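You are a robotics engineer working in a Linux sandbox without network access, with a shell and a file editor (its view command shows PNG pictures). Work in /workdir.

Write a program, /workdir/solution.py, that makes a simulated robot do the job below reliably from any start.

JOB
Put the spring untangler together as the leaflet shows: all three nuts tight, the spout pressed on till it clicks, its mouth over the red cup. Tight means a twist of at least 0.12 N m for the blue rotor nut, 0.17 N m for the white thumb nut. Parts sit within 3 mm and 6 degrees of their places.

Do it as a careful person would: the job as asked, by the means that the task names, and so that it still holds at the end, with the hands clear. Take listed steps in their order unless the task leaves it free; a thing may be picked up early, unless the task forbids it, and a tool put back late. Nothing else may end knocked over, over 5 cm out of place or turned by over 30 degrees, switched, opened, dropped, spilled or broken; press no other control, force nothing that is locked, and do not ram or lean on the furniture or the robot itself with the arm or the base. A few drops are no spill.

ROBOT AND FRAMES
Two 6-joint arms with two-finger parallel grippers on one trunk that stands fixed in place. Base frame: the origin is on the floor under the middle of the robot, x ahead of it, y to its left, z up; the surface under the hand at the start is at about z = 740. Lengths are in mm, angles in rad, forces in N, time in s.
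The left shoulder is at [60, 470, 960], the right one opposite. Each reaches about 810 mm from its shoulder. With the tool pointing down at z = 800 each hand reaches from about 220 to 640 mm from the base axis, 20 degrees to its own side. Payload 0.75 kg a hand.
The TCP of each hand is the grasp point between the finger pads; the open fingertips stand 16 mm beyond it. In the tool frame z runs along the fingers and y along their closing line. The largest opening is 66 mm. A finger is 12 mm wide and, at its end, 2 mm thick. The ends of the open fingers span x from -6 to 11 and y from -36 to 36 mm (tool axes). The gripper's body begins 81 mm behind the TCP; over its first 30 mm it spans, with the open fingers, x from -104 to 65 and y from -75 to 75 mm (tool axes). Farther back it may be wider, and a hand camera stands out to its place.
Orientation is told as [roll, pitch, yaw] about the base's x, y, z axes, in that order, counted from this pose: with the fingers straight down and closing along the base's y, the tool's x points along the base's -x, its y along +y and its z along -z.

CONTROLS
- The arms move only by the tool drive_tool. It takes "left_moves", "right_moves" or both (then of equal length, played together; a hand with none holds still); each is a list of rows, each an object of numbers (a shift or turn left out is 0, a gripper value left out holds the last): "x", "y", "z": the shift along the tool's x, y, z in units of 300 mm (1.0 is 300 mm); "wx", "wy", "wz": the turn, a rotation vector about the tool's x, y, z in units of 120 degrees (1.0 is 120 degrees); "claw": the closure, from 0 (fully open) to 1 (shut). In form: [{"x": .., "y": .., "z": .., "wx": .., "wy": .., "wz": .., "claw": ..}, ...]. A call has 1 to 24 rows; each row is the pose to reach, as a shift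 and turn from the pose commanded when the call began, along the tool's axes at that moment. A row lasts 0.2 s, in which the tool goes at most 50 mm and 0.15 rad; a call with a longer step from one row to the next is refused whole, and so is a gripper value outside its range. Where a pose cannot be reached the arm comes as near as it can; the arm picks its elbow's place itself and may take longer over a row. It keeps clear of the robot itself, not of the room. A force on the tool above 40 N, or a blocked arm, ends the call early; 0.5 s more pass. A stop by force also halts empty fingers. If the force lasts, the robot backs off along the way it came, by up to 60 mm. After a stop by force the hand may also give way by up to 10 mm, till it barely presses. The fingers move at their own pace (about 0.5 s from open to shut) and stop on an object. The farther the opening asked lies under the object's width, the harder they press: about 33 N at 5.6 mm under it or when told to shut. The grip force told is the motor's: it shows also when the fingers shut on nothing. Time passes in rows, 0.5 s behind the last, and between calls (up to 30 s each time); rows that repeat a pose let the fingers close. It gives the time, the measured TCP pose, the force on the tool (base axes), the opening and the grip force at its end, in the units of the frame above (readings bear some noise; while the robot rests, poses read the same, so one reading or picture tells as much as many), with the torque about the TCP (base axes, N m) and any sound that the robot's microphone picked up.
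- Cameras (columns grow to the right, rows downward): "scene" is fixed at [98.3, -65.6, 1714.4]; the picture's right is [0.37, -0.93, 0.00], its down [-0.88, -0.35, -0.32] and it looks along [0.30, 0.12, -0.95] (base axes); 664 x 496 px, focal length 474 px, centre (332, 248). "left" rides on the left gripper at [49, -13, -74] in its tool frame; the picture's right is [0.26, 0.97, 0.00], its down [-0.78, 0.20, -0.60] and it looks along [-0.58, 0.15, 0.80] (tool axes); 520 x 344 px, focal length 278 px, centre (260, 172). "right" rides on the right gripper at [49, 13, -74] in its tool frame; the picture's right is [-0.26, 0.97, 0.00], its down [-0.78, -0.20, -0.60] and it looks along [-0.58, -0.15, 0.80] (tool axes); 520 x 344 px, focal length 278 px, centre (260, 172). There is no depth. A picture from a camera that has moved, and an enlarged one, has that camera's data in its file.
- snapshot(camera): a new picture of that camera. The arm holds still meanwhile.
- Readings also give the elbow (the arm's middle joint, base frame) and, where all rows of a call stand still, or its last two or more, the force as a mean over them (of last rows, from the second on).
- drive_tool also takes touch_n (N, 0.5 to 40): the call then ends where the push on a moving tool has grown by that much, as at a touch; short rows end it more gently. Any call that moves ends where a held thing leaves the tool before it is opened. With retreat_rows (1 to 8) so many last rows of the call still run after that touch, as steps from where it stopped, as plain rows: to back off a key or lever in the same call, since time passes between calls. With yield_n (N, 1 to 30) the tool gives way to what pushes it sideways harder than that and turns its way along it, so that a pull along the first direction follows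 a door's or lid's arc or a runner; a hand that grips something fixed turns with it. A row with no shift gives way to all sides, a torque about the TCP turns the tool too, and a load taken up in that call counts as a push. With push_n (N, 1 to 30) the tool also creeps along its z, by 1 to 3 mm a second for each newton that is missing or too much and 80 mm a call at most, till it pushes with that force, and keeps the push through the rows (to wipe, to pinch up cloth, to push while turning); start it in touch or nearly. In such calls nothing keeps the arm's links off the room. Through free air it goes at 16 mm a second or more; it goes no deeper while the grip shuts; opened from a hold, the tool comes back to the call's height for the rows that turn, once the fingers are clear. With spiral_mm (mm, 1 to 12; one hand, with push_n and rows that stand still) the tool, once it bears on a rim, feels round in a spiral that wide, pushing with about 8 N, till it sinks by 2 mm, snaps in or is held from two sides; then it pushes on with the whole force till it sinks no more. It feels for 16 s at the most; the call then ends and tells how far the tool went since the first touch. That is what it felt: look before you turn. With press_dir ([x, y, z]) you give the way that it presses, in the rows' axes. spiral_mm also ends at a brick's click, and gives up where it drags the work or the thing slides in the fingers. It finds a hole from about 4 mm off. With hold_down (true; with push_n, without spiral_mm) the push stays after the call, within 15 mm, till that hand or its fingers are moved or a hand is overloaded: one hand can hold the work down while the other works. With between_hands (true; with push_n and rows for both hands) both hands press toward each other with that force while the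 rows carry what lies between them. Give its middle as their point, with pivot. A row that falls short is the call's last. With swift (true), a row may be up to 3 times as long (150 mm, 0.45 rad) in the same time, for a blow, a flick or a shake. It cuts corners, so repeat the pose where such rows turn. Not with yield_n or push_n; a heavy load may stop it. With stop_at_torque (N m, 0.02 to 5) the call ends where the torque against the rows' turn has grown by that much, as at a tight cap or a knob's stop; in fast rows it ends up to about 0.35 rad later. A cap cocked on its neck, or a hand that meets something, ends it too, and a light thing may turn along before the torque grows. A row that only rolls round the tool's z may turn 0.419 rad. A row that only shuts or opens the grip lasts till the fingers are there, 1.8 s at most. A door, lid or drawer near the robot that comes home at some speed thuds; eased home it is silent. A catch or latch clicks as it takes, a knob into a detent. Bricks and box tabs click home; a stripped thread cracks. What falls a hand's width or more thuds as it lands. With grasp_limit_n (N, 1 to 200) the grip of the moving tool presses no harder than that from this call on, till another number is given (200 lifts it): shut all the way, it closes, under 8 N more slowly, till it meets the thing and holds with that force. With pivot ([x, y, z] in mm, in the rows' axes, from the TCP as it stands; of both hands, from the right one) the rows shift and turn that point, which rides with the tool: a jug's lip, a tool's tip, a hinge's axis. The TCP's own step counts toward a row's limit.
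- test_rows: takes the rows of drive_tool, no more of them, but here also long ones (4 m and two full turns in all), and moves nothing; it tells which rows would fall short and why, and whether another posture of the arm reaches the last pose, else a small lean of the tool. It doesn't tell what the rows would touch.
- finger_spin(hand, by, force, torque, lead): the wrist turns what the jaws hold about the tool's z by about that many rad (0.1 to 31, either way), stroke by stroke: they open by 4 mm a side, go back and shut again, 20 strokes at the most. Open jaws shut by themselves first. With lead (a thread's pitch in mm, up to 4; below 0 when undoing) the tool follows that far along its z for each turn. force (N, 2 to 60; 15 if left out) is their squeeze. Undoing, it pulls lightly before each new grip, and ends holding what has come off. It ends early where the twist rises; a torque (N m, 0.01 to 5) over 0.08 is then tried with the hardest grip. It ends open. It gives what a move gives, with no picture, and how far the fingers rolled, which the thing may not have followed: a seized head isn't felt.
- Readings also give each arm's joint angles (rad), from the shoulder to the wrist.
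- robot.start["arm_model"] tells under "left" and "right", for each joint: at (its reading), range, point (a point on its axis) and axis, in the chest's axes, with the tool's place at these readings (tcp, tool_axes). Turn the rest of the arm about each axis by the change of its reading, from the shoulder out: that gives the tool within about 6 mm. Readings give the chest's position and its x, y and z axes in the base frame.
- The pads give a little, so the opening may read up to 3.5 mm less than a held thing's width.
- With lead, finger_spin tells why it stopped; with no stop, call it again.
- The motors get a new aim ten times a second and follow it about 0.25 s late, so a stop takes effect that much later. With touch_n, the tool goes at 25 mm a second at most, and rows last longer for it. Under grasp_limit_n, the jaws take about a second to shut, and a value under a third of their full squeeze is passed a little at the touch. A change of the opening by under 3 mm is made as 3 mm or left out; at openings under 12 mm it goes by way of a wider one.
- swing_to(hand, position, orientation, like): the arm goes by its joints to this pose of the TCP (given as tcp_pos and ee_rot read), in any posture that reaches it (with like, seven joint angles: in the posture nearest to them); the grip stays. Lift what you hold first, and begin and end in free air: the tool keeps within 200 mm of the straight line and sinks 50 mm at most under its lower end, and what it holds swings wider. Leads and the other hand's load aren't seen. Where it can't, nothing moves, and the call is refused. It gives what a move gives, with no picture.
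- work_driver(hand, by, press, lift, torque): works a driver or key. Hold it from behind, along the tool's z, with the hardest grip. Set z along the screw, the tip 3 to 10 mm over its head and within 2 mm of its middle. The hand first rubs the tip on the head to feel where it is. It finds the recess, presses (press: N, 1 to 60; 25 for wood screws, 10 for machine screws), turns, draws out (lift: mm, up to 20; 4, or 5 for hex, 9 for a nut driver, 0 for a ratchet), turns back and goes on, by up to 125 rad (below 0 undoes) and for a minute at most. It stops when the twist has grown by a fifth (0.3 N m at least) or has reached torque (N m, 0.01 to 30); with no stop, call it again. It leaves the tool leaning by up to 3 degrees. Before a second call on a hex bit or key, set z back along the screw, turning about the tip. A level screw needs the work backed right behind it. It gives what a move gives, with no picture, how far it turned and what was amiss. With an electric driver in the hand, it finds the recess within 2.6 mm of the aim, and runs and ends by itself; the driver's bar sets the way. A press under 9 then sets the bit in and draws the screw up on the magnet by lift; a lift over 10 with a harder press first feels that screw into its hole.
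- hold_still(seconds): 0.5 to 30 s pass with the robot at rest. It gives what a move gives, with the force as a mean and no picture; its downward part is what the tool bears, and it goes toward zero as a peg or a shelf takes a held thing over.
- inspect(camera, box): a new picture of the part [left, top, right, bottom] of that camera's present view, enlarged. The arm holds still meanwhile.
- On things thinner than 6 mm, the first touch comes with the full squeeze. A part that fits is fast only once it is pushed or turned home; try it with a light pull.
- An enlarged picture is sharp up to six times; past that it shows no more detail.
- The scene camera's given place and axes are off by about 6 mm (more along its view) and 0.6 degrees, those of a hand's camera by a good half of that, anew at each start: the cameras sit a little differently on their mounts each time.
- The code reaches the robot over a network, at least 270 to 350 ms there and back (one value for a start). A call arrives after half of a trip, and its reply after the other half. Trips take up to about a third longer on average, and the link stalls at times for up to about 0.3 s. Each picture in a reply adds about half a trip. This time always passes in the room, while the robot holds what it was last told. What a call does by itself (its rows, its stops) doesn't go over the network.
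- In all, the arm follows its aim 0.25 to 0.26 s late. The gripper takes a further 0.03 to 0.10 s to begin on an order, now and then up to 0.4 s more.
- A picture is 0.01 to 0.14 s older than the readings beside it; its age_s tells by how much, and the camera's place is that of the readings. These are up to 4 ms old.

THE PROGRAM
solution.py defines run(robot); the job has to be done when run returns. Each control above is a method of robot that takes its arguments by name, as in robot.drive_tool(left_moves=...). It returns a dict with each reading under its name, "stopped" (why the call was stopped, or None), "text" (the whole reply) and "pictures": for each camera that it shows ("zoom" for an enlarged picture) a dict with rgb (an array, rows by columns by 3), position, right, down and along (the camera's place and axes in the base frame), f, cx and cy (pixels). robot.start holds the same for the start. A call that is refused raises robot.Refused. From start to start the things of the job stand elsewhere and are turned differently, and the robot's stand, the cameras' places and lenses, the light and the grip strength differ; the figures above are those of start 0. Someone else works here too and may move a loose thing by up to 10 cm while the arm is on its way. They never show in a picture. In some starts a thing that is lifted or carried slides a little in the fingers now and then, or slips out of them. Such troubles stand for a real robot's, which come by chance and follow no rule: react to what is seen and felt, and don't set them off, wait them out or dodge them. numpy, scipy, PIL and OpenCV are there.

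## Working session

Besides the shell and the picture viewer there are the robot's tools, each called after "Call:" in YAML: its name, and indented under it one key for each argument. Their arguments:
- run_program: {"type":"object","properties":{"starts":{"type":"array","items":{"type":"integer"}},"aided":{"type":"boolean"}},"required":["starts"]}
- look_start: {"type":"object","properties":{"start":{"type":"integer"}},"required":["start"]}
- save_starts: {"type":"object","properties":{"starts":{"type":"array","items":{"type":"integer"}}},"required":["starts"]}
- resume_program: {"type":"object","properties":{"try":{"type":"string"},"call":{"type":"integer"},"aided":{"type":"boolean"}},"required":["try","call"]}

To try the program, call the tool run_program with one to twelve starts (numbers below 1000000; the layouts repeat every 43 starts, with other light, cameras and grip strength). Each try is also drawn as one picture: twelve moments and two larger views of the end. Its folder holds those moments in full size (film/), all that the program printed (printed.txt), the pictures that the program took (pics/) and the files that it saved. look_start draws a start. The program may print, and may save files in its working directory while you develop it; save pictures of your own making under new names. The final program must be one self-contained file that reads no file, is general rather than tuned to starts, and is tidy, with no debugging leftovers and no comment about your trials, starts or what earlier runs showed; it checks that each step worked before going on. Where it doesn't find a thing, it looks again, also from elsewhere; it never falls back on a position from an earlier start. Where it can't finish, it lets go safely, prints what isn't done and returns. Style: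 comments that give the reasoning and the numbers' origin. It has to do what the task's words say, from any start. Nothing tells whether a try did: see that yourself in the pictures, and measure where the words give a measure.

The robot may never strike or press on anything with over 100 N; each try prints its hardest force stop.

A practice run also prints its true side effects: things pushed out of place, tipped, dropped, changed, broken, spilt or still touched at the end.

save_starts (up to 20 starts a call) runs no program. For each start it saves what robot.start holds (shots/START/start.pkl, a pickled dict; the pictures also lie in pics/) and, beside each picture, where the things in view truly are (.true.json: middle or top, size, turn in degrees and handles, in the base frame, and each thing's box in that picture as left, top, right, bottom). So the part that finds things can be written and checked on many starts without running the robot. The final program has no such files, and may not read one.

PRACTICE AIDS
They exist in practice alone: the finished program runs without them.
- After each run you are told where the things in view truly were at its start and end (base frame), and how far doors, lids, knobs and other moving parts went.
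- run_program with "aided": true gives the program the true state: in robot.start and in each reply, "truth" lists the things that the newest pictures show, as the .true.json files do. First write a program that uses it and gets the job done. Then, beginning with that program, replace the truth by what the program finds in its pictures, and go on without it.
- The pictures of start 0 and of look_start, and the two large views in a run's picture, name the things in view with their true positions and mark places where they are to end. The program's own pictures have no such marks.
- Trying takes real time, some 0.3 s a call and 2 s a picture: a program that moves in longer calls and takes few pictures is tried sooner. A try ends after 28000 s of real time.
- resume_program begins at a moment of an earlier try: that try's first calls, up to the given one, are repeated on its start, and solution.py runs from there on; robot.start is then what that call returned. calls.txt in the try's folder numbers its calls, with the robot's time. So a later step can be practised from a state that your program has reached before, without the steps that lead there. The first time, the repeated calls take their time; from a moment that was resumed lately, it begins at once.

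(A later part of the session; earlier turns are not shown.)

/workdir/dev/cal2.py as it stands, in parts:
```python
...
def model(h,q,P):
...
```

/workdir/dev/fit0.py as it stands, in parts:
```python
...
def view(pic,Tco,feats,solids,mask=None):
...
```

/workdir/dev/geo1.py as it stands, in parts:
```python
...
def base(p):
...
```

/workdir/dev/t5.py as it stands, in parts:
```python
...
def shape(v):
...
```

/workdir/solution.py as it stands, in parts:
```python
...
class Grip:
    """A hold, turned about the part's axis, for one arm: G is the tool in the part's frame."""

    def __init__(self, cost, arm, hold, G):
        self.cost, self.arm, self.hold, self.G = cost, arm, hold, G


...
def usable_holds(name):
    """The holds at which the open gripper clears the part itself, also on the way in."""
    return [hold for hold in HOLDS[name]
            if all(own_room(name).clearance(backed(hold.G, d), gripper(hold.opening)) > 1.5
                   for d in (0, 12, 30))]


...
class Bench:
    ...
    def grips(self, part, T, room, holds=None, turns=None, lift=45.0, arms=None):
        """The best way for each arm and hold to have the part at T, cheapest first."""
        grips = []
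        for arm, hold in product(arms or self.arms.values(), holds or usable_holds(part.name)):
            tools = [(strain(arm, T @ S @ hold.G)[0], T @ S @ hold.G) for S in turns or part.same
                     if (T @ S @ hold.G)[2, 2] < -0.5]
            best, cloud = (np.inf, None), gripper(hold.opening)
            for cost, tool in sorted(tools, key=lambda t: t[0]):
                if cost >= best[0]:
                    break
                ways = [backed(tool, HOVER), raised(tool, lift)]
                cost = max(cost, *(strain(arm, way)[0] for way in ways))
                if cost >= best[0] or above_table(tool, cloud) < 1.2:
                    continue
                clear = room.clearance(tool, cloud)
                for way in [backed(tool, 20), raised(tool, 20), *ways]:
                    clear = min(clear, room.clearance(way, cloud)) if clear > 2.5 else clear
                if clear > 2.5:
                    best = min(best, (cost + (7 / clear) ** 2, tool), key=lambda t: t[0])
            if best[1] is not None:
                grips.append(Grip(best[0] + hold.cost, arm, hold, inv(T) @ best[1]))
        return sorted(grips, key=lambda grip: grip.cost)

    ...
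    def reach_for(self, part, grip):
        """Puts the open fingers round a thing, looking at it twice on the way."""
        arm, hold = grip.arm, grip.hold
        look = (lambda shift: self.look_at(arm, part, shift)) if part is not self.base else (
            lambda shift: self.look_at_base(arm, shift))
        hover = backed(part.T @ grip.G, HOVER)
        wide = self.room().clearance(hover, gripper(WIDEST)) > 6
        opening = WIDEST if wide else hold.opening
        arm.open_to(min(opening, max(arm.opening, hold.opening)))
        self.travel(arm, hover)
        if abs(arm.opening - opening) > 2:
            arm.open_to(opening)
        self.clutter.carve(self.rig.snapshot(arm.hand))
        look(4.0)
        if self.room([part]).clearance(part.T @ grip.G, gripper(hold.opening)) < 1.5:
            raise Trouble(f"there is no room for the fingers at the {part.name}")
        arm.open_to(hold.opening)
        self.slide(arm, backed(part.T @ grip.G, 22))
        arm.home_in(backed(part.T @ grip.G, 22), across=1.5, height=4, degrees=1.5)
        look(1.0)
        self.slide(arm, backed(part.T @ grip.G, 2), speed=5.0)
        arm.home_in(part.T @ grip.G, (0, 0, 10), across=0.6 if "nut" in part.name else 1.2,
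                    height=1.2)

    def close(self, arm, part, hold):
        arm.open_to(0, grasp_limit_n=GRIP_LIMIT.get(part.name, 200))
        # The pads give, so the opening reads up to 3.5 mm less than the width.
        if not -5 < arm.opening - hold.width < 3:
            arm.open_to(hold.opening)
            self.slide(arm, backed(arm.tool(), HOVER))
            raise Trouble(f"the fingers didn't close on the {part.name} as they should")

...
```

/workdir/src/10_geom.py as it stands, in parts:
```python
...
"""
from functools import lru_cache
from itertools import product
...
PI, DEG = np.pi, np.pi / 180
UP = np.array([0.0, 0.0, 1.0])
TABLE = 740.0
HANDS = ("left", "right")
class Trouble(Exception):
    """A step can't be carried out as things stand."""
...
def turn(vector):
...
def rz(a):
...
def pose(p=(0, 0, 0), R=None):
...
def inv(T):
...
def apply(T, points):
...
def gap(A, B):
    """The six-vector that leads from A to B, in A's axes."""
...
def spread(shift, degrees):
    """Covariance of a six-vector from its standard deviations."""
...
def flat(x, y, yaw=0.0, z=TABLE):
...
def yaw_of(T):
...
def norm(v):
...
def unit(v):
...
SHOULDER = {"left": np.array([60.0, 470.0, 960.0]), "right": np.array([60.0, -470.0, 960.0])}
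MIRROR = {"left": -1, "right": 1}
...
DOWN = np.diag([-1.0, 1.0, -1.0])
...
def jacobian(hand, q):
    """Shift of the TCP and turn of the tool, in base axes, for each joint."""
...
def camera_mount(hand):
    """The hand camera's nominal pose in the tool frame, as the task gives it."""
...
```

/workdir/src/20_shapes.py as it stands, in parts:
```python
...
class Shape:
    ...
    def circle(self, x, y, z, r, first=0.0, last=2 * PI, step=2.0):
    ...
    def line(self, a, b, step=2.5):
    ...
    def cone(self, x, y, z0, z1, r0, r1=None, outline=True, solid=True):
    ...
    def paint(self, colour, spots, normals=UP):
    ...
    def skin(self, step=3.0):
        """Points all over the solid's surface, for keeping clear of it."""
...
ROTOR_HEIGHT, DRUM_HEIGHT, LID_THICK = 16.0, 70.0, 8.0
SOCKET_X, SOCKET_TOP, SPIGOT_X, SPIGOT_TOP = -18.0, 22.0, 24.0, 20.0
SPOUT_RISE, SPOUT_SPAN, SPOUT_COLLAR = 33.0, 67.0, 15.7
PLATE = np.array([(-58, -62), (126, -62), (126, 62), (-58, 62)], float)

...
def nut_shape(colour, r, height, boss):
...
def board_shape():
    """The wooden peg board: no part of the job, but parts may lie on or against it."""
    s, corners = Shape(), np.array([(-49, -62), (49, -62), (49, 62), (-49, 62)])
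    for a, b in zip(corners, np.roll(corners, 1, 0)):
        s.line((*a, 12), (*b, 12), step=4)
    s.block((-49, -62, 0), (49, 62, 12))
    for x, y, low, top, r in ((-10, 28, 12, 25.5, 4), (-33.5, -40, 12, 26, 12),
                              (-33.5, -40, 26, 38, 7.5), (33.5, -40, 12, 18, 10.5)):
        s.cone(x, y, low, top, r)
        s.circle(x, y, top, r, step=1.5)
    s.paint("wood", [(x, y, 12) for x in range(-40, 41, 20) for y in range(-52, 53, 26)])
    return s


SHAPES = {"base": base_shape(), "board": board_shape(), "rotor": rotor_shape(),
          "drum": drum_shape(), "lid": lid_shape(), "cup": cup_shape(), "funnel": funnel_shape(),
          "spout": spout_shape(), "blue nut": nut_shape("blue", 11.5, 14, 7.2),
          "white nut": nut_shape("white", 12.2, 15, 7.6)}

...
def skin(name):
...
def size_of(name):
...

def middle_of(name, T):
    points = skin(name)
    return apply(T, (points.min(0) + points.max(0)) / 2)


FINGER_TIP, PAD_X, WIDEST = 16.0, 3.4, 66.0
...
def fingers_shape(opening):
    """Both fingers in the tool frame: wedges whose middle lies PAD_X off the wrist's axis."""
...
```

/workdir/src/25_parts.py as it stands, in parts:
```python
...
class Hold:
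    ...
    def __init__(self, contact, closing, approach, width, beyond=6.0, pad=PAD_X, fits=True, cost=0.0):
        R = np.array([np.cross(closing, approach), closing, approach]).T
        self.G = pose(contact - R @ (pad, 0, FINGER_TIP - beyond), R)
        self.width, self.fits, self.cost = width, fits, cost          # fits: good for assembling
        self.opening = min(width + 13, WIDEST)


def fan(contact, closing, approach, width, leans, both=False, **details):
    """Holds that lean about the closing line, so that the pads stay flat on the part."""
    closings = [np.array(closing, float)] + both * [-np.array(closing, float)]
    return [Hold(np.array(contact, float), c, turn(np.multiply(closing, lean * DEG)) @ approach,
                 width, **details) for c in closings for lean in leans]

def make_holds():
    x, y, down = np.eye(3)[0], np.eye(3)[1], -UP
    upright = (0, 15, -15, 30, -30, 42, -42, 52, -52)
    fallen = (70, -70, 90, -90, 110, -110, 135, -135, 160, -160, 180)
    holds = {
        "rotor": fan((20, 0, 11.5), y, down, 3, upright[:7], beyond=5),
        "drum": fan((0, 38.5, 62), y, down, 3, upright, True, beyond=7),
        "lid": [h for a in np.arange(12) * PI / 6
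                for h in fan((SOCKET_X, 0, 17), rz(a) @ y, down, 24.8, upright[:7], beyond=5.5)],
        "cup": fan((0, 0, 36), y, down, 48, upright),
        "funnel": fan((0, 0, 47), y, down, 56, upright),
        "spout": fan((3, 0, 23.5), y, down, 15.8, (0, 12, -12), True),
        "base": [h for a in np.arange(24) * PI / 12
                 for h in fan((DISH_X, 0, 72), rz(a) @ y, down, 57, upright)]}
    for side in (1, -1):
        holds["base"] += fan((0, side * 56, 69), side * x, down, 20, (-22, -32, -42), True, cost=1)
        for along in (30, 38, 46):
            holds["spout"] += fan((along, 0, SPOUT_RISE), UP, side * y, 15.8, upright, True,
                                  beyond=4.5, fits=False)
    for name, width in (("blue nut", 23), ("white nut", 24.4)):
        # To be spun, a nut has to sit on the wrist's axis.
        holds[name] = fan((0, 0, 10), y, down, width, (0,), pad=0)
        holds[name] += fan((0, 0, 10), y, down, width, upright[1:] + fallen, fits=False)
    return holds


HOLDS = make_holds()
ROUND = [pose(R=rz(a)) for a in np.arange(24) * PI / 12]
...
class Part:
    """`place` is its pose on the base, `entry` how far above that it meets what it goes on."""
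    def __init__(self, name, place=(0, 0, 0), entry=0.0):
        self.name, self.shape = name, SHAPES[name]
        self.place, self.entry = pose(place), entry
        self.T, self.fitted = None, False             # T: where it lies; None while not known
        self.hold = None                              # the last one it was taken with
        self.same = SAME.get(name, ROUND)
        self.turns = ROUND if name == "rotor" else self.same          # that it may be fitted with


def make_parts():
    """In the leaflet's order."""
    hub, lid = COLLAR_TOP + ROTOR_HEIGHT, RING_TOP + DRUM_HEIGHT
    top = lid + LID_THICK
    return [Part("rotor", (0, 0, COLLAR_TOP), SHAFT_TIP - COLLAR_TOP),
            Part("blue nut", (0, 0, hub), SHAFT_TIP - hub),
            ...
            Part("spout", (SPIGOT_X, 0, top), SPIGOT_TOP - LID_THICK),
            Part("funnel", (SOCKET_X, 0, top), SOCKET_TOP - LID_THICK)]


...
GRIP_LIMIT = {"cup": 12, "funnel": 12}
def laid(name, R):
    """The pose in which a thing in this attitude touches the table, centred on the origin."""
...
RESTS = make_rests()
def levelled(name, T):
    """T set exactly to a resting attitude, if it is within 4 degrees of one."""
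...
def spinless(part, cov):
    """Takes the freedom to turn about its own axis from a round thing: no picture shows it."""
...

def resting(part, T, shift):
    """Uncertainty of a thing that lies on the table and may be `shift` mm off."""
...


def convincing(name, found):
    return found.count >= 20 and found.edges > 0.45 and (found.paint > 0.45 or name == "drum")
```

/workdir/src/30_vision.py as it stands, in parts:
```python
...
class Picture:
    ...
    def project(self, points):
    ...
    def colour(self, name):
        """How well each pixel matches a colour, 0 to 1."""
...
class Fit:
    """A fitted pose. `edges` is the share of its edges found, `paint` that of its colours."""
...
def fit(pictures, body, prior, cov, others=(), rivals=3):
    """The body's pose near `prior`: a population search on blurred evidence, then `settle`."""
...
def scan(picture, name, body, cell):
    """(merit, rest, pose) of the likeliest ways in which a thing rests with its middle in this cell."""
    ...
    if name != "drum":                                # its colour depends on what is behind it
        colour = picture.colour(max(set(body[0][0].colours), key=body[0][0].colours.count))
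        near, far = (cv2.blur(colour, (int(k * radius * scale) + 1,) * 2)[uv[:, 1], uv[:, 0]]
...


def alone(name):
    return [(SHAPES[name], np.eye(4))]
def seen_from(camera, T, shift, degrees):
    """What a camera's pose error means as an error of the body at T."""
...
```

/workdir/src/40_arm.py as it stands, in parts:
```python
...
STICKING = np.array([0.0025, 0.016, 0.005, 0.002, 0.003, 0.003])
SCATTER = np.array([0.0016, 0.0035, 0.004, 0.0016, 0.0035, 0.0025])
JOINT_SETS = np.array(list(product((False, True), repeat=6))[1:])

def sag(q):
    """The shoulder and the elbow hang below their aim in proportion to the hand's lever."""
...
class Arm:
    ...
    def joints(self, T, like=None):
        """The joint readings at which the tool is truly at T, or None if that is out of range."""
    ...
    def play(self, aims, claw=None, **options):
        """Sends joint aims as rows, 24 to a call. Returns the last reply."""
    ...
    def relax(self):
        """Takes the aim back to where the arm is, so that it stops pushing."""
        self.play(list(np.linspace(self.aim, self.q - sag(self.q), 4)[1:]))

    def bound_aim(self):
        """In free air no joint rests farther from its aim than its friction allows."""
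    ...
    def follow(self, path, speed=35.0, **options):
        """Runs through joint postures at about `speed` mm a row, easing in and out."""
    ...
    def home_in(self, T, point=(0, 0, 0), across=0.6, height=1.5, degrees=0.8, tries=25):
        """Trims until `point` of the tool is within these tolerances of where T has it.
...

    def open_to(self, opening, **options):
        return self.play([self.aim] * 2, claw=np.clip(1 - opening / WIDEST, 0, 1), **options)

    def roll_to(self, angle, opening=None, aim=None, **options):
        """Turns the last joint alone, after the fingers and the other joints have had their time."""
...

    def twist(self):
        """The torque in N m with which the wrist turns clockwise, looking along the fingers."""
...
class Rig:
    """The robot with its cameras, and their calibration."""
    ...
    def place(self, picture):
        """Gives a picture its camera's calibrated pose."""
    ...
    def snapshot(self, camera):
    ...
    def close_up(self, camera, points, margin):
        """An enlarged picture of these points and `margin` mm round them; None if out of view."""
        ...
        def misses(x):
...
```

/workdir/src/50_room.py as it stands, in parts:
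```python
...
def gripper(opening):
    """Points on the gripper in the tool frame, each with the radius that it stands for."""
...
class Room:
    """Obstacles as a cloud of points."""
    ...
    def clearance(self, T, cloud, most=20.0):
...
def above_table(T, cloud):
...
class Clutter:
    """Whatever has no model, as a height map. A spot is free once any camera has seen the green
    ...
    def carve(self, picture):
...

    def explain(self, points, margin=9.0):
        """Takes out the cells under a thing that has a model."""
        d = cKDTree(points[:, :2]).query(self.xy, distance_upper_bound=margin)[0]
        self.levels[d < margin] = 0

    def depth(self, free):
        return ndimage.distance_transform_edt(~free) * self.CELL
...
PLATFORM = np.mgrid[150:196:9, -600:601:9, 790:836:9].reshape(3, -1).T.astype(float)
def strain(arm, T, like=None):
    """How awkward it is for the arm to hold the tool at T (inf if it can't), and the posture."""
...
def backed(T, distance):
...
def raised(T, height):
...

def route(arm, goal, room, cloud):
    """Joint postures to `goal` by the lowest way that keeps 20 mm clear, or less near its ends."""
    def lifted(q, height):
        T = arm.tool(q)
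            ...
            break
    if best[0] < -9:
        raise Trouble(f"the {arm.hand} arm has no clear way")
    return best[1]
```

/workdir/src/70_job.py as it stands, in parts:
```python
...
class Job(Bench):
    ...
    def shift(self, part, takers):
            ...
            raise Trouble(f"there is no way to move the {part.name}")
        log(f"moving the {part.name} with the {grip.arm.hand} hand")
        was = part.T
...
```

```bash
cd /workdir && python3 - <<'E'
p='src/20_shapes.py'; s=open(p).read()
a=s.index('    for x, y, low, top, r in ((-10, 28'); b=s.index('    s.paint("wood"')
s=s[:a]+'''    for x, y, low, top, r in ((-10.8, 28.3, 12, 26, 4.7), (-31, -40, 12, 25.6, 11),
                              (-31, -40, 25.6, 38, 6.5), (36.2, -41.4, 12, 20.5, 10.3)):
        s.cone(x, y, low, top, r, outline=False)
        s.circle(x, y, top, r, step=2.5)
'''+s[b:]
s=s.replace("        s.line((*a, 12), (*b, 12), step=4)","        s.line((*a, 12), (*b, 12))").replace('nut_shape("white", 12.2, 15, 7.6)','nut_shape("white", 12.1, 15, 7.6)')
s=s.replace('''def middle_of(name, T):''','''def colour_of(name):
    colours = SHAPES[name].colours
    return max(colours, key=colours.count)


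def middle_of(name, T):''')
open(p,'w').write(s)

p='src/25_parts.py'; s=open(p).read()
s=s.replace('''                                  beyond=4.5, fits=False)
''','''                                  beyond=4.5, fits=False)
        for leg, width in (((SPOUT_SPAN, 0, 3), 15.8), ((0, 0, 8), 22)):
            holds["spout"] += fan(leg, x, side * y, width, upright, True, beyond=4.5, fits=False,
                                  cost=0.5)
''')
s=s.replace('''        self.hold = None                              # the last one it was taken with
''','''        self.hold = None                              # the last one it was taken with
        self.height, self.tight = 0.0, False          # of a nut on its thread
''')
s=s.replace('''Part("funnel", (SOCKET_X, 0, top), SOCKET_TOP - LID_THICK)]''','''Part("funnel", (SOCKET_X, 0, lid + SOCKET_TOP - FUNNEL_SUNK), FUNNEL_SUNK)]''')
a=s.index('def resting('); b=s.index('def convincing')
s=s[:a]+'''def resting(part, T, shift, height=0.8, tilt=0.5):
    """Uncertainty of a thing that lies on the table and may be `shift` mm off."""
    if part.name == "spout":                          # it lies at any angle, propped on other things
        height, tilt = max(height, 0.5 + 0.5 * shift), max(tilt, 1 + shift)
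    return spinless(part, seen_from(pose(middle_of(part.name, T)), T, (shift, shift, height),
                                    (tilt, tilt, 1.5 * shift)))


'''+s[b:]
open(p,'w').write(s)
s=open('src/20_shapes.py').read().replace("SPOUT_RISE, SPOUT_SPAN, SPOUT_COLLAR = 33.0, 67.0, 15.7\n","SPOUT_RISE, SPOUT_SPAN, SPOUT_COLLAR, FUNNEL_SUNK = 33.0, 67.0, 15.7, 17.0\n"); open('src/20_shapes.py','w').write(s)

p='src/30_vision.py'; s=open(p).read()
s=s.replace("picture.colour(max(set(body[0][0].colours), key=body[0][0].colours.count))","picture.colour(colour_of(name))")
s=s.replace('''def alone(name):''','''def spill(picture, name, T):
    """The share of a thing's colour just outside its outline: high on a patch that is too big."""
    uv = picture.project(apply(T, skin(name))).astype(np.int32)
    outside = cv2.fillConvexPoly(np.ones(picture.rgb.shape[:2], np.uint8), cv2.convexHull(uv), 0)
    mm = cv2.distanceTransform(outside, cv2.DIST_L2, 3) * norm((T - picture.pose)[:3, 3]) / picture.f
    ring = (mm > 2) & (mm < 7)
    return float(picture.colour(colour_of(name))[ring].mean()) if ring.any() else 0.0


def alone(name):''')
open(p,'w').write(s)

p='src/40_arm.py'; s=open(p).read()
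s=s.replace('''JOINT_SETS =''','''STIFFNESS = np.array([43, 265, 227, 10, 37, 10.4])    # of the joints, in N m to the radian
JOINT_SETS =''')
s=s.replace('''    def open_to(self, opening, **options):''','''    def pressing(self, q, force):
        """The aim at which the tool, stopped by something in posture q, presses straight down."""
        torque = -force * jacobian(self.hand, q)[2] / 1000
        return q - sag(q) + torque / STIFFNESS + STICKING * np.clip(torque, -1, 1)

    def ease_to(self, aim, **options):
        count = int(abs(aim - self.aim).max() / 0.012) + 1
        return self.play(list(np.linspace(self.aim, aim, count + 1)[1:]), **options)

    def open_to(self, opening, **options):''')
s=s.replace('''        self.play(list(np.linspace(self.aim, self.q - sag(self.q), 4)[1:]))''','''        self.ease_to(self.q - sag(self.q))''')
a=s.index('    def roll_to('); b=s.index('    def twist(')
s=s[:a]+'''    def roll_to(self, angle, opening=None, step=0.4, **options):
        """Turns the last joint alone, by `step` a row, after the fingers have had their time."""
        aims = list(np.linspace(self.aim, np.r_[self.aim[:5], angle],
                                int(abs(angle - self.aim[5]) / step) + 2)[1:])
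        if opening is None:
            return self.play(aims, **options)
        return self.play([self.aim] * 3 + aims, claw=1 - opening / WIDEST, **options)

'''+s[b:]
open(p,'w').write(s)

p='src/50_room.py'; s=open(p).read()
a=s.index('    def explain('); b=s.index('    def depth(')
s=s[:a]+'''    def explain(self, points, margin=9.0):
        """Takes out the cells under a thing that has a model."""
        hull = ConvexHull(points[:, :2]).equations
        self.levels[(self.xy @ hull[:, :2].T + hull[:, 2] < margin).all(-1)] = 0

'''+s[b:]
s=s.replace('''def route(arm, goal, room, cloud):
    """Joint postures to `goal` by the lowest way that keeps 20 mm clear, or less near its ends."""''','''def route(arm, goal, room, cloud):
    """Joint postures to `goal` by the lowest way that keeps 20 mm clear, or less near its ends;
    and by how much the best way falls short of that."""''')
s=s.replace('''    if best[0] < -9:
        raise Trouble(f"the {arm.hand} arm has no clear way")
    return best[1]''','''    return best[1], -best[0]''')
open(p,'w').write(s)
E
cat > src/60_bench.py <<'E'


# ------------------------------------------------------------------------- moving and looking

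PARKED = {hand: pose((250, -400 * MIRROR[hand], 1100), DOWN) for hand in HANDS}
# The table within the arms' reach, in cells that one enlarged picture shows sharply enough.
CELLS = [np.array([(x + dx, y + dy, TABLE) for dx, dy in product((0, 160), (0, 190))])
         for x, y in product(range(190, 660, 160), range(-370, 380, 190))]
LOOKOUTS = [np.array([x, y, TABLE]) for y, x in product((30, 240, -200), (530, 320))]


def log(*words):
    print(*words, flush=True)


class Bench:
    """What is known of the table, how the arms move over it, and how things are found on it."""

    def __init__(self, robot):
        self.rig = Rig(robot)
        self.arms = self.rig.arms
        self.base, self.board, self.parts = Part("base"), Part("board"), make_parts()
        self.clutter = Clutter()
        self.clutter.carve(self.rig.lenses["scene"])
        self.reserved = np.zeros((0, 3))              # table that has to stay free for the base
        self.rng = np.random.default_rng(0)

    # What stands where.

    def holder(self, part):
        return next((a for a in self.arms.values() if a.holding and a.holding[0] is part), None)

    def other(self, arm):
        return next(a for a in self.arms.values() if a is not arm)

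    def loose(self):
        return [p for p in self.parts if not p.fitted and p.T is not None and not self.holder(p)]

    def body(self, part):
        """A part's shape; for the base, together with all that has been fitted to it."""
        return alone(part.name) + [(p.shape, raised(p.place, p.height)) for p in self.parts
                                   if p.fitted and part is self.base]

    def things(self, without=()):
        """(part, pose) of all that has a model and isn't in a hand."""
        things = [(p, p.T) for p in (self.base, self.board, *self.loose()) if p.T is not None]
        if self.base not in without:
            things += [(p, self.base.T @ raised(p.place, p.height)) for p in self.parts if p.fitted]
        return [(p, T) for p, T in things if p not in without]

    def room(self, without=(), extra=()):
        return Room(self.clutter.points(), PLATFORM, *extra,
                    *(apply(T, skin(p.name)) for p, T in self.things(without)))

    def load(self, arm):
        """The gripper's points and those of what it holds."""
        cloud = gripper(round(arm.opening))
        if arm.holding:
            part, H = arm.holding
            points = apply(H, skin(part.name)[::5])
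            cloud = np.vstack([cloud, np.c_[points, np.ones(len(points))]])
        return cloud

    # Moving.

    def checked(self, arm, reply):
        if arm.holding:
            self.feel_held(arm)
        if reply["stopped"]:
            raise Trouble(f"the {arm.hand} arm was stopped: {reply['stopped']}")

    def feel_held(self, arm):
        """The fingers close up when a thing leaves them."""
        part = arm.holding[0]
        if arm.opening < max(0.8, 0.4 * part.hold.width):
            arm.holding, part.T = None, None
            arm.open_to(30, grasp_limit_n=200)
            raise Trouble(f"the {part.name} has slipped out of the fingers")

    def travel(self, arm, T):
        other, parking = self.other(arm), T is PARKED[arm.hand]
        if not parking and not other.holding:
            self.park(other)
        goal = arm.joints(T)
        if goal is None:
            raise Trouble(f"the {arm.hand} arm can't reach there")
        room = self.room(extra=[apply(other.tool(), self.load(other)[:, :3])])
        path, short = route(arm, goal, room, self.load(arm))
        if short > 9 and not parking:
            raise Trouble(f"the {arm.hand} arm has no clear way")
        self.checked(arm, arm.follow(path, speed=26.0 if arm.holding or short > 9 else 36.0))
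        arm.bound_aim()

    def park(self, arm):
        if norm(gap(arm.tool(), PARKED[arm.hand])[:3]) > 60:
            self.travel(arm, PARKED[arm.hand])

    def slide(self, arm, T, speed=12.0):
        self.checked(arm, arm.slide(T, speed))

    def lower(self, arm, T):
        """Goes down to T in short stages, or until the hand stops following.

        The joints are soft, so an aim a few mm beyond a contact presses with a few newtons.
        """
        stalls = 0
        for _ in range(14):
            left = (arm.tool() - T)[2, 3]
            if left < 0.5 or stalls == 2:
                break
            self.slide(arm, raised(T, left - min(7.0, left + 2) - 2 * stalls), speed=3.0)
            stalls = stalls + 1 if left - (arm.tool() - T)[2, 3] < 0.8 else 0

    def viewpoints(self, arm, target, count):
        """Postures high over the table from which the target shows just beyond the fingers."""
        mount, room, found = camera_mount(arm.hand), self.room(), []
        ray = mount[:3, :3] @ unit((0, -0.22, 1))
        for _ in range(20000):
            eye = self.rng.uniform((240, -330, 1030), (560, 330, 1160))
            R, sight = rz(self.rng.uniform(-PI, PI)) @ DOWN, unit(target - eye)
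            R = turn(unit(np.cross(R @ ray, sight)) * np.arccos(R @ ray @ sight)) @ R
            T = pose(eye - R @ mount[:3, 3], R)
            cost, q = strain(arm, T)
            if cost < 6 and T[2, 3] > 970 and room.clearance(T, self.load(arm), 45) > 40:
                found.append(q)
                if len(found) == count:
                    return np.array(found)
        raise Trouble(f"the {arm.hand} arm has nowhere to look from")

    def look_from_above(self, arm, target):
        """Each time from a new place: the nearest to the target of a few."""
        tools = [arm.tool(q) for q in self.viewpoints(arm, target, 4)]
        self.travel(arm, min(tools, key=lambda T: norm(T[:3, 3] - target)))

    # Looking at a thing that is believed to be somewhere.

    def close_view(self, camera, part, T, cov, margin):
        """A new close-up and the part fitted to it."""
        picture = self.rig.close_up(camera, apply(T, skin(part.name)[::20]), margin)
        if picture is None:
            return None, Fit(T, np.zeros((6, 6)), 0.0, 0.0, 0)
        others = [(p.shape, A) for p, A in self.things([part]) if norm((A - T)[:3, 3]) < 200]
        for arm in self.arms.values():
            if arm.holding and arm.holding[0] is not part:
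                others.append((arm.holding[0].shape, arm.tool() @ arm.holding[1]))
            if arm.holding and arm.hand != camera:
                others.append((fingers_shape(round(arm.opening)), arm.tool()))
        return picture, fit([picture], self.body(part), T, cov, others)

    def look_at(self, arm, part, shift):
        """Brings a loose part's pose up to date."""
        if part is self.base:
            return self.check_base(arm, shift)
        for cov, margin in ((resting(part, part.T, shift), 6 + 2 * shift),
                            (resting(part, part.T, 9, height=7, tilt=5), 30)):
            found = self.close_view(arm.hand, part, part.T, cov, margin)[1]
            if convincing(part.name, found):
                part.T = levelled(part.name, found.T)
                return
        part.T = None
        raise Trouble(f"the {part.name} isn't where it was")

    def look_at_base(self, arm, shift):
        cov = spread([shift, shift, 0.4], [0.1, 0.1, 0.7 * shift])
        found = self.close_view(arm.hand, self.base, self.base.T, cov, 3 * shift)[1]
        if found.edges > 0.48 and found.count > 60:
            self.base.T = pose(found.T[:3, 3] + 90 * (found.T[:3, 2] - UP), rz(yaw_of(found.T)))
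            return shift < 1.5 or self.look_at_base(arm, 0.7)
        return False

    def check_base(self, arm, shift):
        """Brings the base's pose up to date; if it doesn't show from here, the hand goes up."""
        if self.look_at_base(arm, shift):
            return
        for k in range(4):
            if k == 2 and self.search([self.base]):
                break
            self.look_from_above(arm, apply(self.base.T, (34, 0, 90)))
            if self.look_at_base(arm, 7.0):
                return
        raise Trouble("the base is nowhere to be seen")

    def measure_held(self, arm):
        """Finds how the part really lies in the fingers; tells whether it showed."""
        self.feel_held(arm)
        part, H = arm.holding
        T, pads = arm.tool() @ H, arm.tool() @ pose((PAD_X, 0, 10))
        # It can slide and turn between the pads far more than across them.
        for shift, degrees in (((1.2, 0.5, 1.2), (2, 3, 2)), ((4, 1, 4), (5, 14, 6))):
            cov = spinless(part, seen_from(pads, T, shift, degrees))
            picture, found = self.close_view(arm.hand, part, T, cov, 8 + 3 * shift[0])
            if found.count >= 20 and found.edges > 0.45:
                arm.holding = part, inv(arm.tool(picture.q)) @ found.T
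                return True
        return False

    # Searching the table.

    def grounded(self, part, T, eye):
        """One view tells little of distance: T is moved along the line of sight until the thing
        rests on the table, the peg board or the base's plate."""
        points = apply(T, skin(part.name))
        floor = np.full(len(points), TABLE)
        for slab, top in ((self.board, 12), (self.base, 10)):
            if slab.T is not None and part in self.parts:
                normals, limits, _ = slab.shape.blocks[0]
                below = apply(inv(slab.T), points) * (1, 1, 0) + 5 * UP
                floor[(below @ normals.T < limits - 3).all(1)] = TABLE + top
        ray = eye - middle_of(part.name, T)
        return pose(ray / ray[2] * (floor - points[:, 2]).max()) @ T

    def identify(self, camera, part, guesses):
        """Tries the best guesses for each resting attitude on close-ups; the winner or None."""
        name, size, tried, best = part.name, size_of(part.name), [], (0.72, None)
        alike = Room(*(apply(T, skin(p.name)) for p, T in self.things([part])
                       if colour_of(p.name) == colour_of(name) and p in self.parts))
        guesses = sorted(guesses, key=lambda guess: -guess[0])
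        for merit, rest, T in guesses:
            middle, near = middle_of(name, T), [at for k, at in tried if k == rest]
            if (merit < 0.55 * guesses[0][0] or len(near) == (2 if rest else 4)
                    or any(norm(middle - at) < size for at in near)
                    or alike.tree.query(middle)[0] < 8.5):
                continue
            tried.append((rest, middle))
            cov = resting(part, T, 2 + 0.06 * size, height=3, tilt=14 if name == "spout" else 1)
            picture, found = self.close_view(camera, part, T, cov, 14)
            if name == "spout":                       # its outline changes as it tilts
                picture, found = self.close_view(camera, part, found.T, 0.4 * cov, 14)
            if convincing(name, found):
                # Upside down, a thing shows only some of the same edges, and those fit as well.
                merit = found.merit + 0.12 * (rest == 0) - 0.6 * spill(picture, name, found.T)
                if merit > best[0]:
                    best = merit, self.grounded(part, levelled(name, found.T), picture.pose[:3, 3])
        return best[1]

    def search(self, parts):
        """Looks for things all over the table, with the scene camera and then with the hands'
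        from one place after another. Returns those that it doesn't find."""
        # What may lie on top of others, or carry them, comes first.
        missing = sorted(parts, key=lambda part: part.name not in ("base", "board", "spout"))
        for target in [None, *LOOKOUTS]:
            if not missing:
                break
            if target is None:
                camera, cells = "scene", CELLS
                for arm in self.arms.values():
                    self.park(arm)
            else:
                arm = self.arms[HANDS[int(target[1] < 0)]]
                arm = self.other(arm) if arm.holding else arm
                camera, cells = arm.hand, [c for c in CELLS if norm(c.mean(0) - target) < 240]
                self.look_from_above(arm, target)
                arm.open_to(WIDEST)
            guesses = {part.name: [] for part in missing}
            for cell in cells:
                picture = self.rig.close_up(camera, np.vstack([cell, cell + 50 * UP]), 30)
                if picture is not None:
                    self.clutter.carve(picture)
                    for name, part in {part.name: part for part in missing}.items():
                        guesses[name] += scan(picture, name, self.body(part), cell)
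            for part in missing[:]:
                T = self.identify(camera, part, guesses[part.name])
                if T is not None:
                    part.T = T
                    self.clutter.explain(apply(T, skin(part.name)))
                    missing.remove(part)
        return missing

    # Calibration.

    def base_view(self, picture, shift, degrees):
        """The base as a camera that may be this far off shows it, first wide, then enlarged."""
        B = self.base.T
        cov = seen_from(picture.pose, B, shift, degrees) + spread((10, 10, 3), (0.5, 0.5, 2))
        found = fit([picture], alone("base"), B, cov)
        picture.cache.clear()
        if found.edges > 0.45:
            picture = self.rig.close_up(picture.camera, apply(found.T, skin("base")[::50]), 10)
            found = fit([picture], alone("base"), found.T,
                        np.linalg.inv(0.1 * found.information + np.linalg.inv(cov)))
            picture.cache.clear()
            if found.edges > 0.58:
                return [(picture, inv(picture.pose) @ found.T, found.information)]
        return []

    def finger_view(self, arm, picture):
        tool, blinds, picture.blinds = arm.tool(picture.q), picture.blinds, []
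        found = fit([picture], [(fingers_shape(picture.opening), np.eye(4))], tool,
                    seen_from(picture.pose, tool, 4, 0.3) + spread(0.01, 0.01))
        picture.blinds = blinds
        return [(picture, inv(picture.pose) @ found.T, found.information)] * (found.edges > 0.85)

    def calibrate(self):
        """Each hand camera looks at the base from eight sides, and at its own fingers."""
        if self.search([self.base]):
            raise Trouble("the base is nowhere to be seen")
        scene_views, base_views, finger_views, wide = [], [], [], []
        for arm in self.arms.values():
            postures = self.viewpoints(arm, apply(self.base.T, (34, 0, 70)), 120)
            scaled, chosen, views = postures / postures.std(0), [0], []
            while len(chosen) < 8:                    # as unlike as can be
                apart = np.linalg.norm(scaled[:, None] - scaled[chosen], axis=2).min(1)
                chosen.append(apart.argmax())
            for k, q in enumerate(sorted(postures[chosen], key=lambda q: q[5])):
                # An arm may be in the scene camera's way, so it tries until it has a good view.
                scene_views = scene_views or self.base_view(self.rig.snapshot("scene"), 6, 0.6)
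                self.travel(arm, arm.tool(q))
                arm.open_to((WIDEST, 48)[k % 2])
                wide.append(self.rig.snapshot(arm.hand))
                finger_views += self.finger_view(arm, wide[-1])
                views += self.base_view(wide[-1], 8, 2.5)
            if len(views) < 6:
                raise Trouble(f"the {arm.hand} camera doesn't make out the base")
            base_views += views
        self.base.T, misses = self.rig.calibrate(scene_views + base_views, finger_views, self.base.T)
        log(f"calibrated on {len(scene_views)} + {len(base_views)} + {len(finger_views)} views, "
            f"which miss by {np.median(misses):.1f} to {misses.max():.1f} standard deviations")
        if np.quantile(misses, 0.8) > 6:
            raise Trouble("the views of the base disagree")
        self.clutter = Clutter()
        for picture in wide:
            self.rig.place(picture)
            self.clutter.carve(picture)
            picture.cache.clear()
        self.clutter.carve(self.rig.snapshot("scene"))
        self.clutter.explain(apply(self.base.T, skin("base")))
E
cat > src/65_hands.py <<'E'


# -------------------------------------------------------------------------- handling the parts

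HOVER = 55.0                                          # how far before a grip the hand looks


class Grip:
    """A hold, turned about the part's axis, for one arm: G is the tool in the part's frame."""

    def __init__(self, cost, arm, hold, G):
        self.cost, self.arm, self.hold, self.G = cost, arm, hold, G


@lru_cache(maxsize=None)
def usable_holds(name):
    """The holds at which the open gripper clears the part itself, also on the way in."""
    room = Room(skin(name))
    return [hold for hold in HOLDS[name]
            if all(room.clearance(backed(hold.G, d), gripper(hold.opening)) > 1.5
                   for d in (0, 12, 30))]


def lies_on(upper, lower):
    """Whether one loose part reaches over another."""
    above, below = (apply(part.T, skin(part.name)) for part in (upper, lower))
    over = cKDTree(below[:, :2]).query(above[:, :2])[0] < 1.5
    under = cKDTree(above[:, :2]).query(below[:, :2])[0] < 1.5
    return over.sum() > 40 and above[over, 2].mean() > below[under, 2].mean() + 3


class Hands(Bench):
    """Picking things up, setting them down and passing them from hand to hand."""

    def grips(self, part, T, room, holds=None, turns=None, lift=45.0, arms=None):
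        """The best way for each arm and hold to have the part at T, cheapest first."""
        grips = []
        for arm, hold in product(arms or self.arms.values(), holds or usable_holds(part.name)):
            tools = [(strain(arm, T @ S @ hold.G)[0], T @ S @ hold.G) for S in turns or part.same
                     if (T @ S @ hold.G)[2, 2] < -0.5]
            best, cloud = (np.inf, None), gripper(hold.opening)
            for cost, tool in sorted(tools, key=lambda t: t[0]):
                if cost >= best[0]:
                    break
                ways = [backed(tool, HOVER), raised(tool, lift)]
                cost = max(cost, *(strain(arm, way)[0] for way in ways))
                if cost >= best[0] or above_table(tool, cloud) < 1.2:
                    continue
                clear = room.clearance(tool, cloud)
                for way in [backed(tool, 20), raised(tool, 20), *ways]:
                    clear = min(clear, room.clearance(way, cloud)) if clear > 2.5 else clear
                if clear > 2.5:
                    best = min(best, (cost + (7 / clear) ** 2, tool), key=lambda t: t[0])
            if best[1] is not None:
                grips.append(Grip(best[0] + hold.cost, arm, hold, inv(T) @ best[1]))
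        return sorted(grips, key=lambda grip: grip.cost)

    def carried(self, part, grip, T, room, turns, lift):
        """The best of T's turns for a part that is held with this grip; None if none will do."""
        grips = self.grips(part, T, room, [grip.hold.slid(grip.G)], turns, lift, [grip.arm])
        return T @ grips[0].G @ inv(grip.G) if grips else None

    def grip_of(self, arm):
        part, H = arm.holding
        return Grip(0.0, arm, part.hold, inv(H))

    # Picking up and setting down.

    def reach_for(self, part, grip):
        """Puts the open fingers round a thing, looking at it twice on the way."""
        arm, hold = grip.arm, grip.hold
        wide = self.room().clearance(backed(part.T @ grip.G, HOVER), gripper(WIDEST)) > 6
        opening = WIDEST if wide else hold.opening
        arm.open_to(min(opening, max(arm.opening, hold.opening)), grasp_limit_n=200)
        self.travel(arm, backed(part.T @ grip.G, HOVER))
        if abs(arm.opening - opening) > 2:
            arm.open_to(opening)
        self.clutter.carve(self.rig.snapshot(arm.hand))
        self.look_at(arm, part, 4.0)
        if min(self.room([part]).clearance(part.T @ grip.G, gripper(hold.opening)) - 1.0,
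               above_table(part.T @ grip.G, gripper(hold.opening))) < 0:
            raise Trouble(f"there is no room for the fingers at the {part.name}")
        arm.open_to(hold.opening)
        if norm(gap(arm.tool(), backed(part.T @ grip.G, HOVER))[:3]) > 25:
            self.travel(arm, backed(part.T @ grip.G, HOVER))
        self.slide(arm, backed(part.T @ grip.G, 22))
        arm.home_in(backed(part.T @ grip.G, 22), across=1.5, height=4, degrees=1.5)
        self.look_at(arm, part, 1.0)
        if norm(gap(arm.tool(), backed(part.T @ grip.G, 22))[:3]) > 20:
            raise Trouble(f"the hand has lost its way to the {part.name}")
        self.slide(arm, backed(part.T @ grip.G, 2), speed=5.0)
        arm.home_in(part.T @ grip.G, (0, 0, 10), across=0.9 if "nut" in part.name else 1.2,
                    height=1.2, degrees=1.2)

    def close(self, arm, part, hold):
        arm.open_to(0, grasp_limit_n=GRIP_LIMIT.get(part.name, 200))
        # The pads give, so the opening reads up to 3.5 mm less than the width.
        if not max(0.8, hold.width - 5) < arm.opening < hold.width + 3:
            arm.open_to(hold.opening, grasp_limit_n=200)
            self.back_off(arm)
            raise Trouble(f"the fingers didn't close on the {part.name} as they should")

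    def pick_up(self, part, grip):
        """From the table or out of the other hand."""
        arm, giver = grip.arm, self.holder(part)
        self.reach_for(part, grip)
        self.close(arm, part, grip.hold)
        H = inv(arm.tool()) @ part.T
        H[1, 3] -= apply(H @ grip.G, (0, 0, 10))[1]                    # closing has centred it
        if giver:
            self.let_go(giver)
        arm.holding, part.hold = (part, H), grip.hold
        if giver:
            self.back_off(giver)
        else:
            self.slide(arm, raised(arm.tool(), 40), speed=8.0)
        self.measure_held(arm)

    def let_go(self, arm):
        part, H = arm.holding
        part.T, arm.holding = arm.tool() @ H, None
        arm.open_to(part.hold.opening, grasp_limit_n=200)

    def back_off(self, arm):
        self.slide(arm, backed(arm.tool(), 20), speed=5.0)
        if arm.joints(backed(arm.tool(), HOVER - 20)) is not None:
            self.slide(arm, backed(arm.tool(), HOVER - 20))

    def set_down(self, arm, T):
        part = arm.holding[0]
        self.travel(arm, raised(T, 30) @ inv(arm.holding[1]))
        self.measure_held(arm)
        self.slide(arm, raised(T, 5) @ inv(arm.holding[1]), speed=6.0)
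        arm.home_in(raised(T, 4) @ inv(arm.holding[1]), across=3, height=3, degrees=1.5)
        self.lower(arm, T @ inv(arm.holding[1]))
        self.let_go(arm)
        part.T = levelled(part.name, part.T)
        self.back_off(arm)
        self.look_at(arm, part, 3.0)

    # Moving parts about on the table.

    def spot(self, part, grip, takers):
        """A free place to which this grip can take a part, and where one of the takers (if any
        are named) can get at it. A part that has fallen over is set upright on the way."""
        name, room = part.name, self.room([part])
        taken = np.vstack([room.tree.data, self.reserved])
        free = self.clutter.depth(self.clutter.levels > 0)[::3, ::3].ravel()
        xy = self.clutter.xy[::3, ::3].reshape(-1, 2)
        size = max(np.ptp(skin(name)[:, :2], axis=0)) / 2
        space = np.min([cKDTree(taken[:, :2]).query(xy)[0], free + 15,
                        cKDTree(taken[taken[:, 2] > TABLE + 60, :2]).query(xy)[0] - 15], 0) - size
        far, stretch = (np.min([np.linalg.norm(xy - SHOULDER[a.hand][:2], axis=1) for a in arms], 0)
                        for arms in (takers or [grip.arm], [grip.arm]))
        cost = ((30 / space.clip(1)) ** 2 + ((far - 520).clip(0) / 35) ** 2
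                + ((stretch - 520).clip(0) / 70) ** 2 + ((260 - xy[:, 0]).clip(0) / 20) ** 2
                + np.linalg.norm(xy - part.T[:2, 3], axis=1) / 500)
        # Failing all else, it is let go just as it hangs in the hand.
        for rest in RESTS[name] + [laid(name, part.T)] * (not takers):
            usual = rest is RESTS[name][0] and name != "spout"
            holds = [hold for hold in usable_holds(name) if hold.fits == usual]
            turns = [inv(rest) @ S @ rest @ own for S in ROUND
                     for own in (part.same[::2] if abs(rest[2, 2]) < 0.99 else ROUND[:1])]
            tried = []
            for k in np.argsort(cost):
                if len(tried) == 14 or space[k] < 10:
                    break
                if all(norm(xy[k] - at) > 28 for at in tried):
                    tried.append(xy[k])
                    T = self.carried(part, grip, flat(*xy[k]) @ rest, room, turns, 30)
                    if T is not None and (not takers or self.grips(part, T, room, holds, arms=takers)):
                        return T
        return None

    def shift(self, part, takers):
        """Moves a loose part to a free spot, if possible one where a taker can get at it.
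        Tells whether there was a way."""
        self.uncover(part)
        for grip in self.grips(part, part.T, self.room([part]))[:8]:
            if self.spot(part, grip, takers) is not None:
                log(f"  moving the {part.name} with the {grip.arm.hand} hand")
                self.pick_up(part, grip)
                self.put_away(grip.arm, takers)
                return True
        return False

    def put_away(self, arm, takers):
        part, H = arm.holding
        part.T = arm.tool() @ H
        for wanted in (takers, []):
            T = self.spot(part, self.grip_of(arm), wanted)
            if T is not None:
                return self.set_down(arm, T)
        raise Trouble(f"there is nowhere to set the {part.name} down")

    def takers(self, part, B=None):
        """The arm that is to take a part from the table when the base stands at B."""
        at = apply(self.base.T if B is None else B, part.place[:3, 3])
        arm = min(self.arms.values(), key=lambda arm: norm((at - SHOULDER[arm.hand])[:2]))
        return [self.other(arm) if part.name == "spout" else arm]

    def clear_away(self, part, B=None):
        return self.shift(part, self.takers(part, B)) or self.shift(part, [])

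    def uncover(self, part):
        for other in self.loose():
            if other is not part and lies_on(other, part) and not self.clear_away(other):
                raise Trouble(f"the {other.name} can't be taken off the {part.name}")

    def make_room(self, part):
        """Moves a neighbour without which the part could be gripped."""
        for other in sorted(self.loose(), key=lambda p: norm((p.T - part.T)[:3, 3]))[1:4]:
            if self.grips(part, part.T, self.room([part, other])) and self.clear_away(other):
                return True
        return False

    # From hand to hand.

    def meeting(self, given, placings):
        """The other hand's best grip on a part that is held with `given`, and the part's pose in
        the air for that; None if the two hands would be in each other's way."""
        giver, best = given.arm, (np.inf, None, None)
        there = Room(*(apply(backed(given.G, d), gripper(given.hold.opening)[:, :3]) for d in (0, 25)))
        for grip in placings:
            clear = min(there.clearance(backed(grip.G, d), gripper(grip.hold.opening))
                        for d in (0, 25, HOVER))
            if grip.arm is giver or clear < 4:
                continue
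            # The hands lean toward each other alike, each from its own side.
            down = unit(given.G[:3, 2] + grip.G[:3, 2])
            across = unit(given.G[:3, 2] - grip.G[:3, 2]) * MIRROR[giver.hand]
            R = np.array([np.cross(down, across), across, -down])
            for _ in range(60):
                T = pose(self.rng.uniform((280, -70, 1000), (420, 70, 1070)),
                         turn(self.rng.normal(size=3) * (0.15, 0.3, 0.5)) @ R)
                cost = (grip.cost + (10 / clear) ** 2 + 0.25 * sum(
                    strain(g.arm, backed(T @ g.G, d))[0] for g in (given, grip) for d in (0, HOVER)))
                if cost < best[0]:
                    best = cost, grip, T
        return best

    def hand_over(self, part, giver, placings):
        _, grip, T = self.meeting(self.grip_of(giver), placings)
        if grip is None:
            return self.put_away(giver, self.takers(part))
        log(f"  passing the {part.name} to the {grip.arm.hand} hand")
        self.travel(giver, T @ inv(giver.holding[1]))
        self.measure_held(giver)
        part.T = giver.tool() @ giver.holding[1]
        self.pick_up(part, grip)
E
python3 - <<'E'
p='/workdir/src/25_parts.py'; s=open(p).read()
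s=s.replace('''        self.opening = min(width + 13, WIDEST)
''','''        self.opening = min(width + 13, WIDEST)

    def slid(self, G):
        """This hold as it has really turned out."""
        hold = copy(self)
        hold.G = G
        return hold
''')
open(p,'w').write(s)
p='/workdir/src/10_geom.py'; s=open(p).read()
s=s.replace("from functools import lru_cache","from copy import copy\nfrom functools import lru_cache"); open(p,'w').write(s)
E
```

```text
(no output)
```

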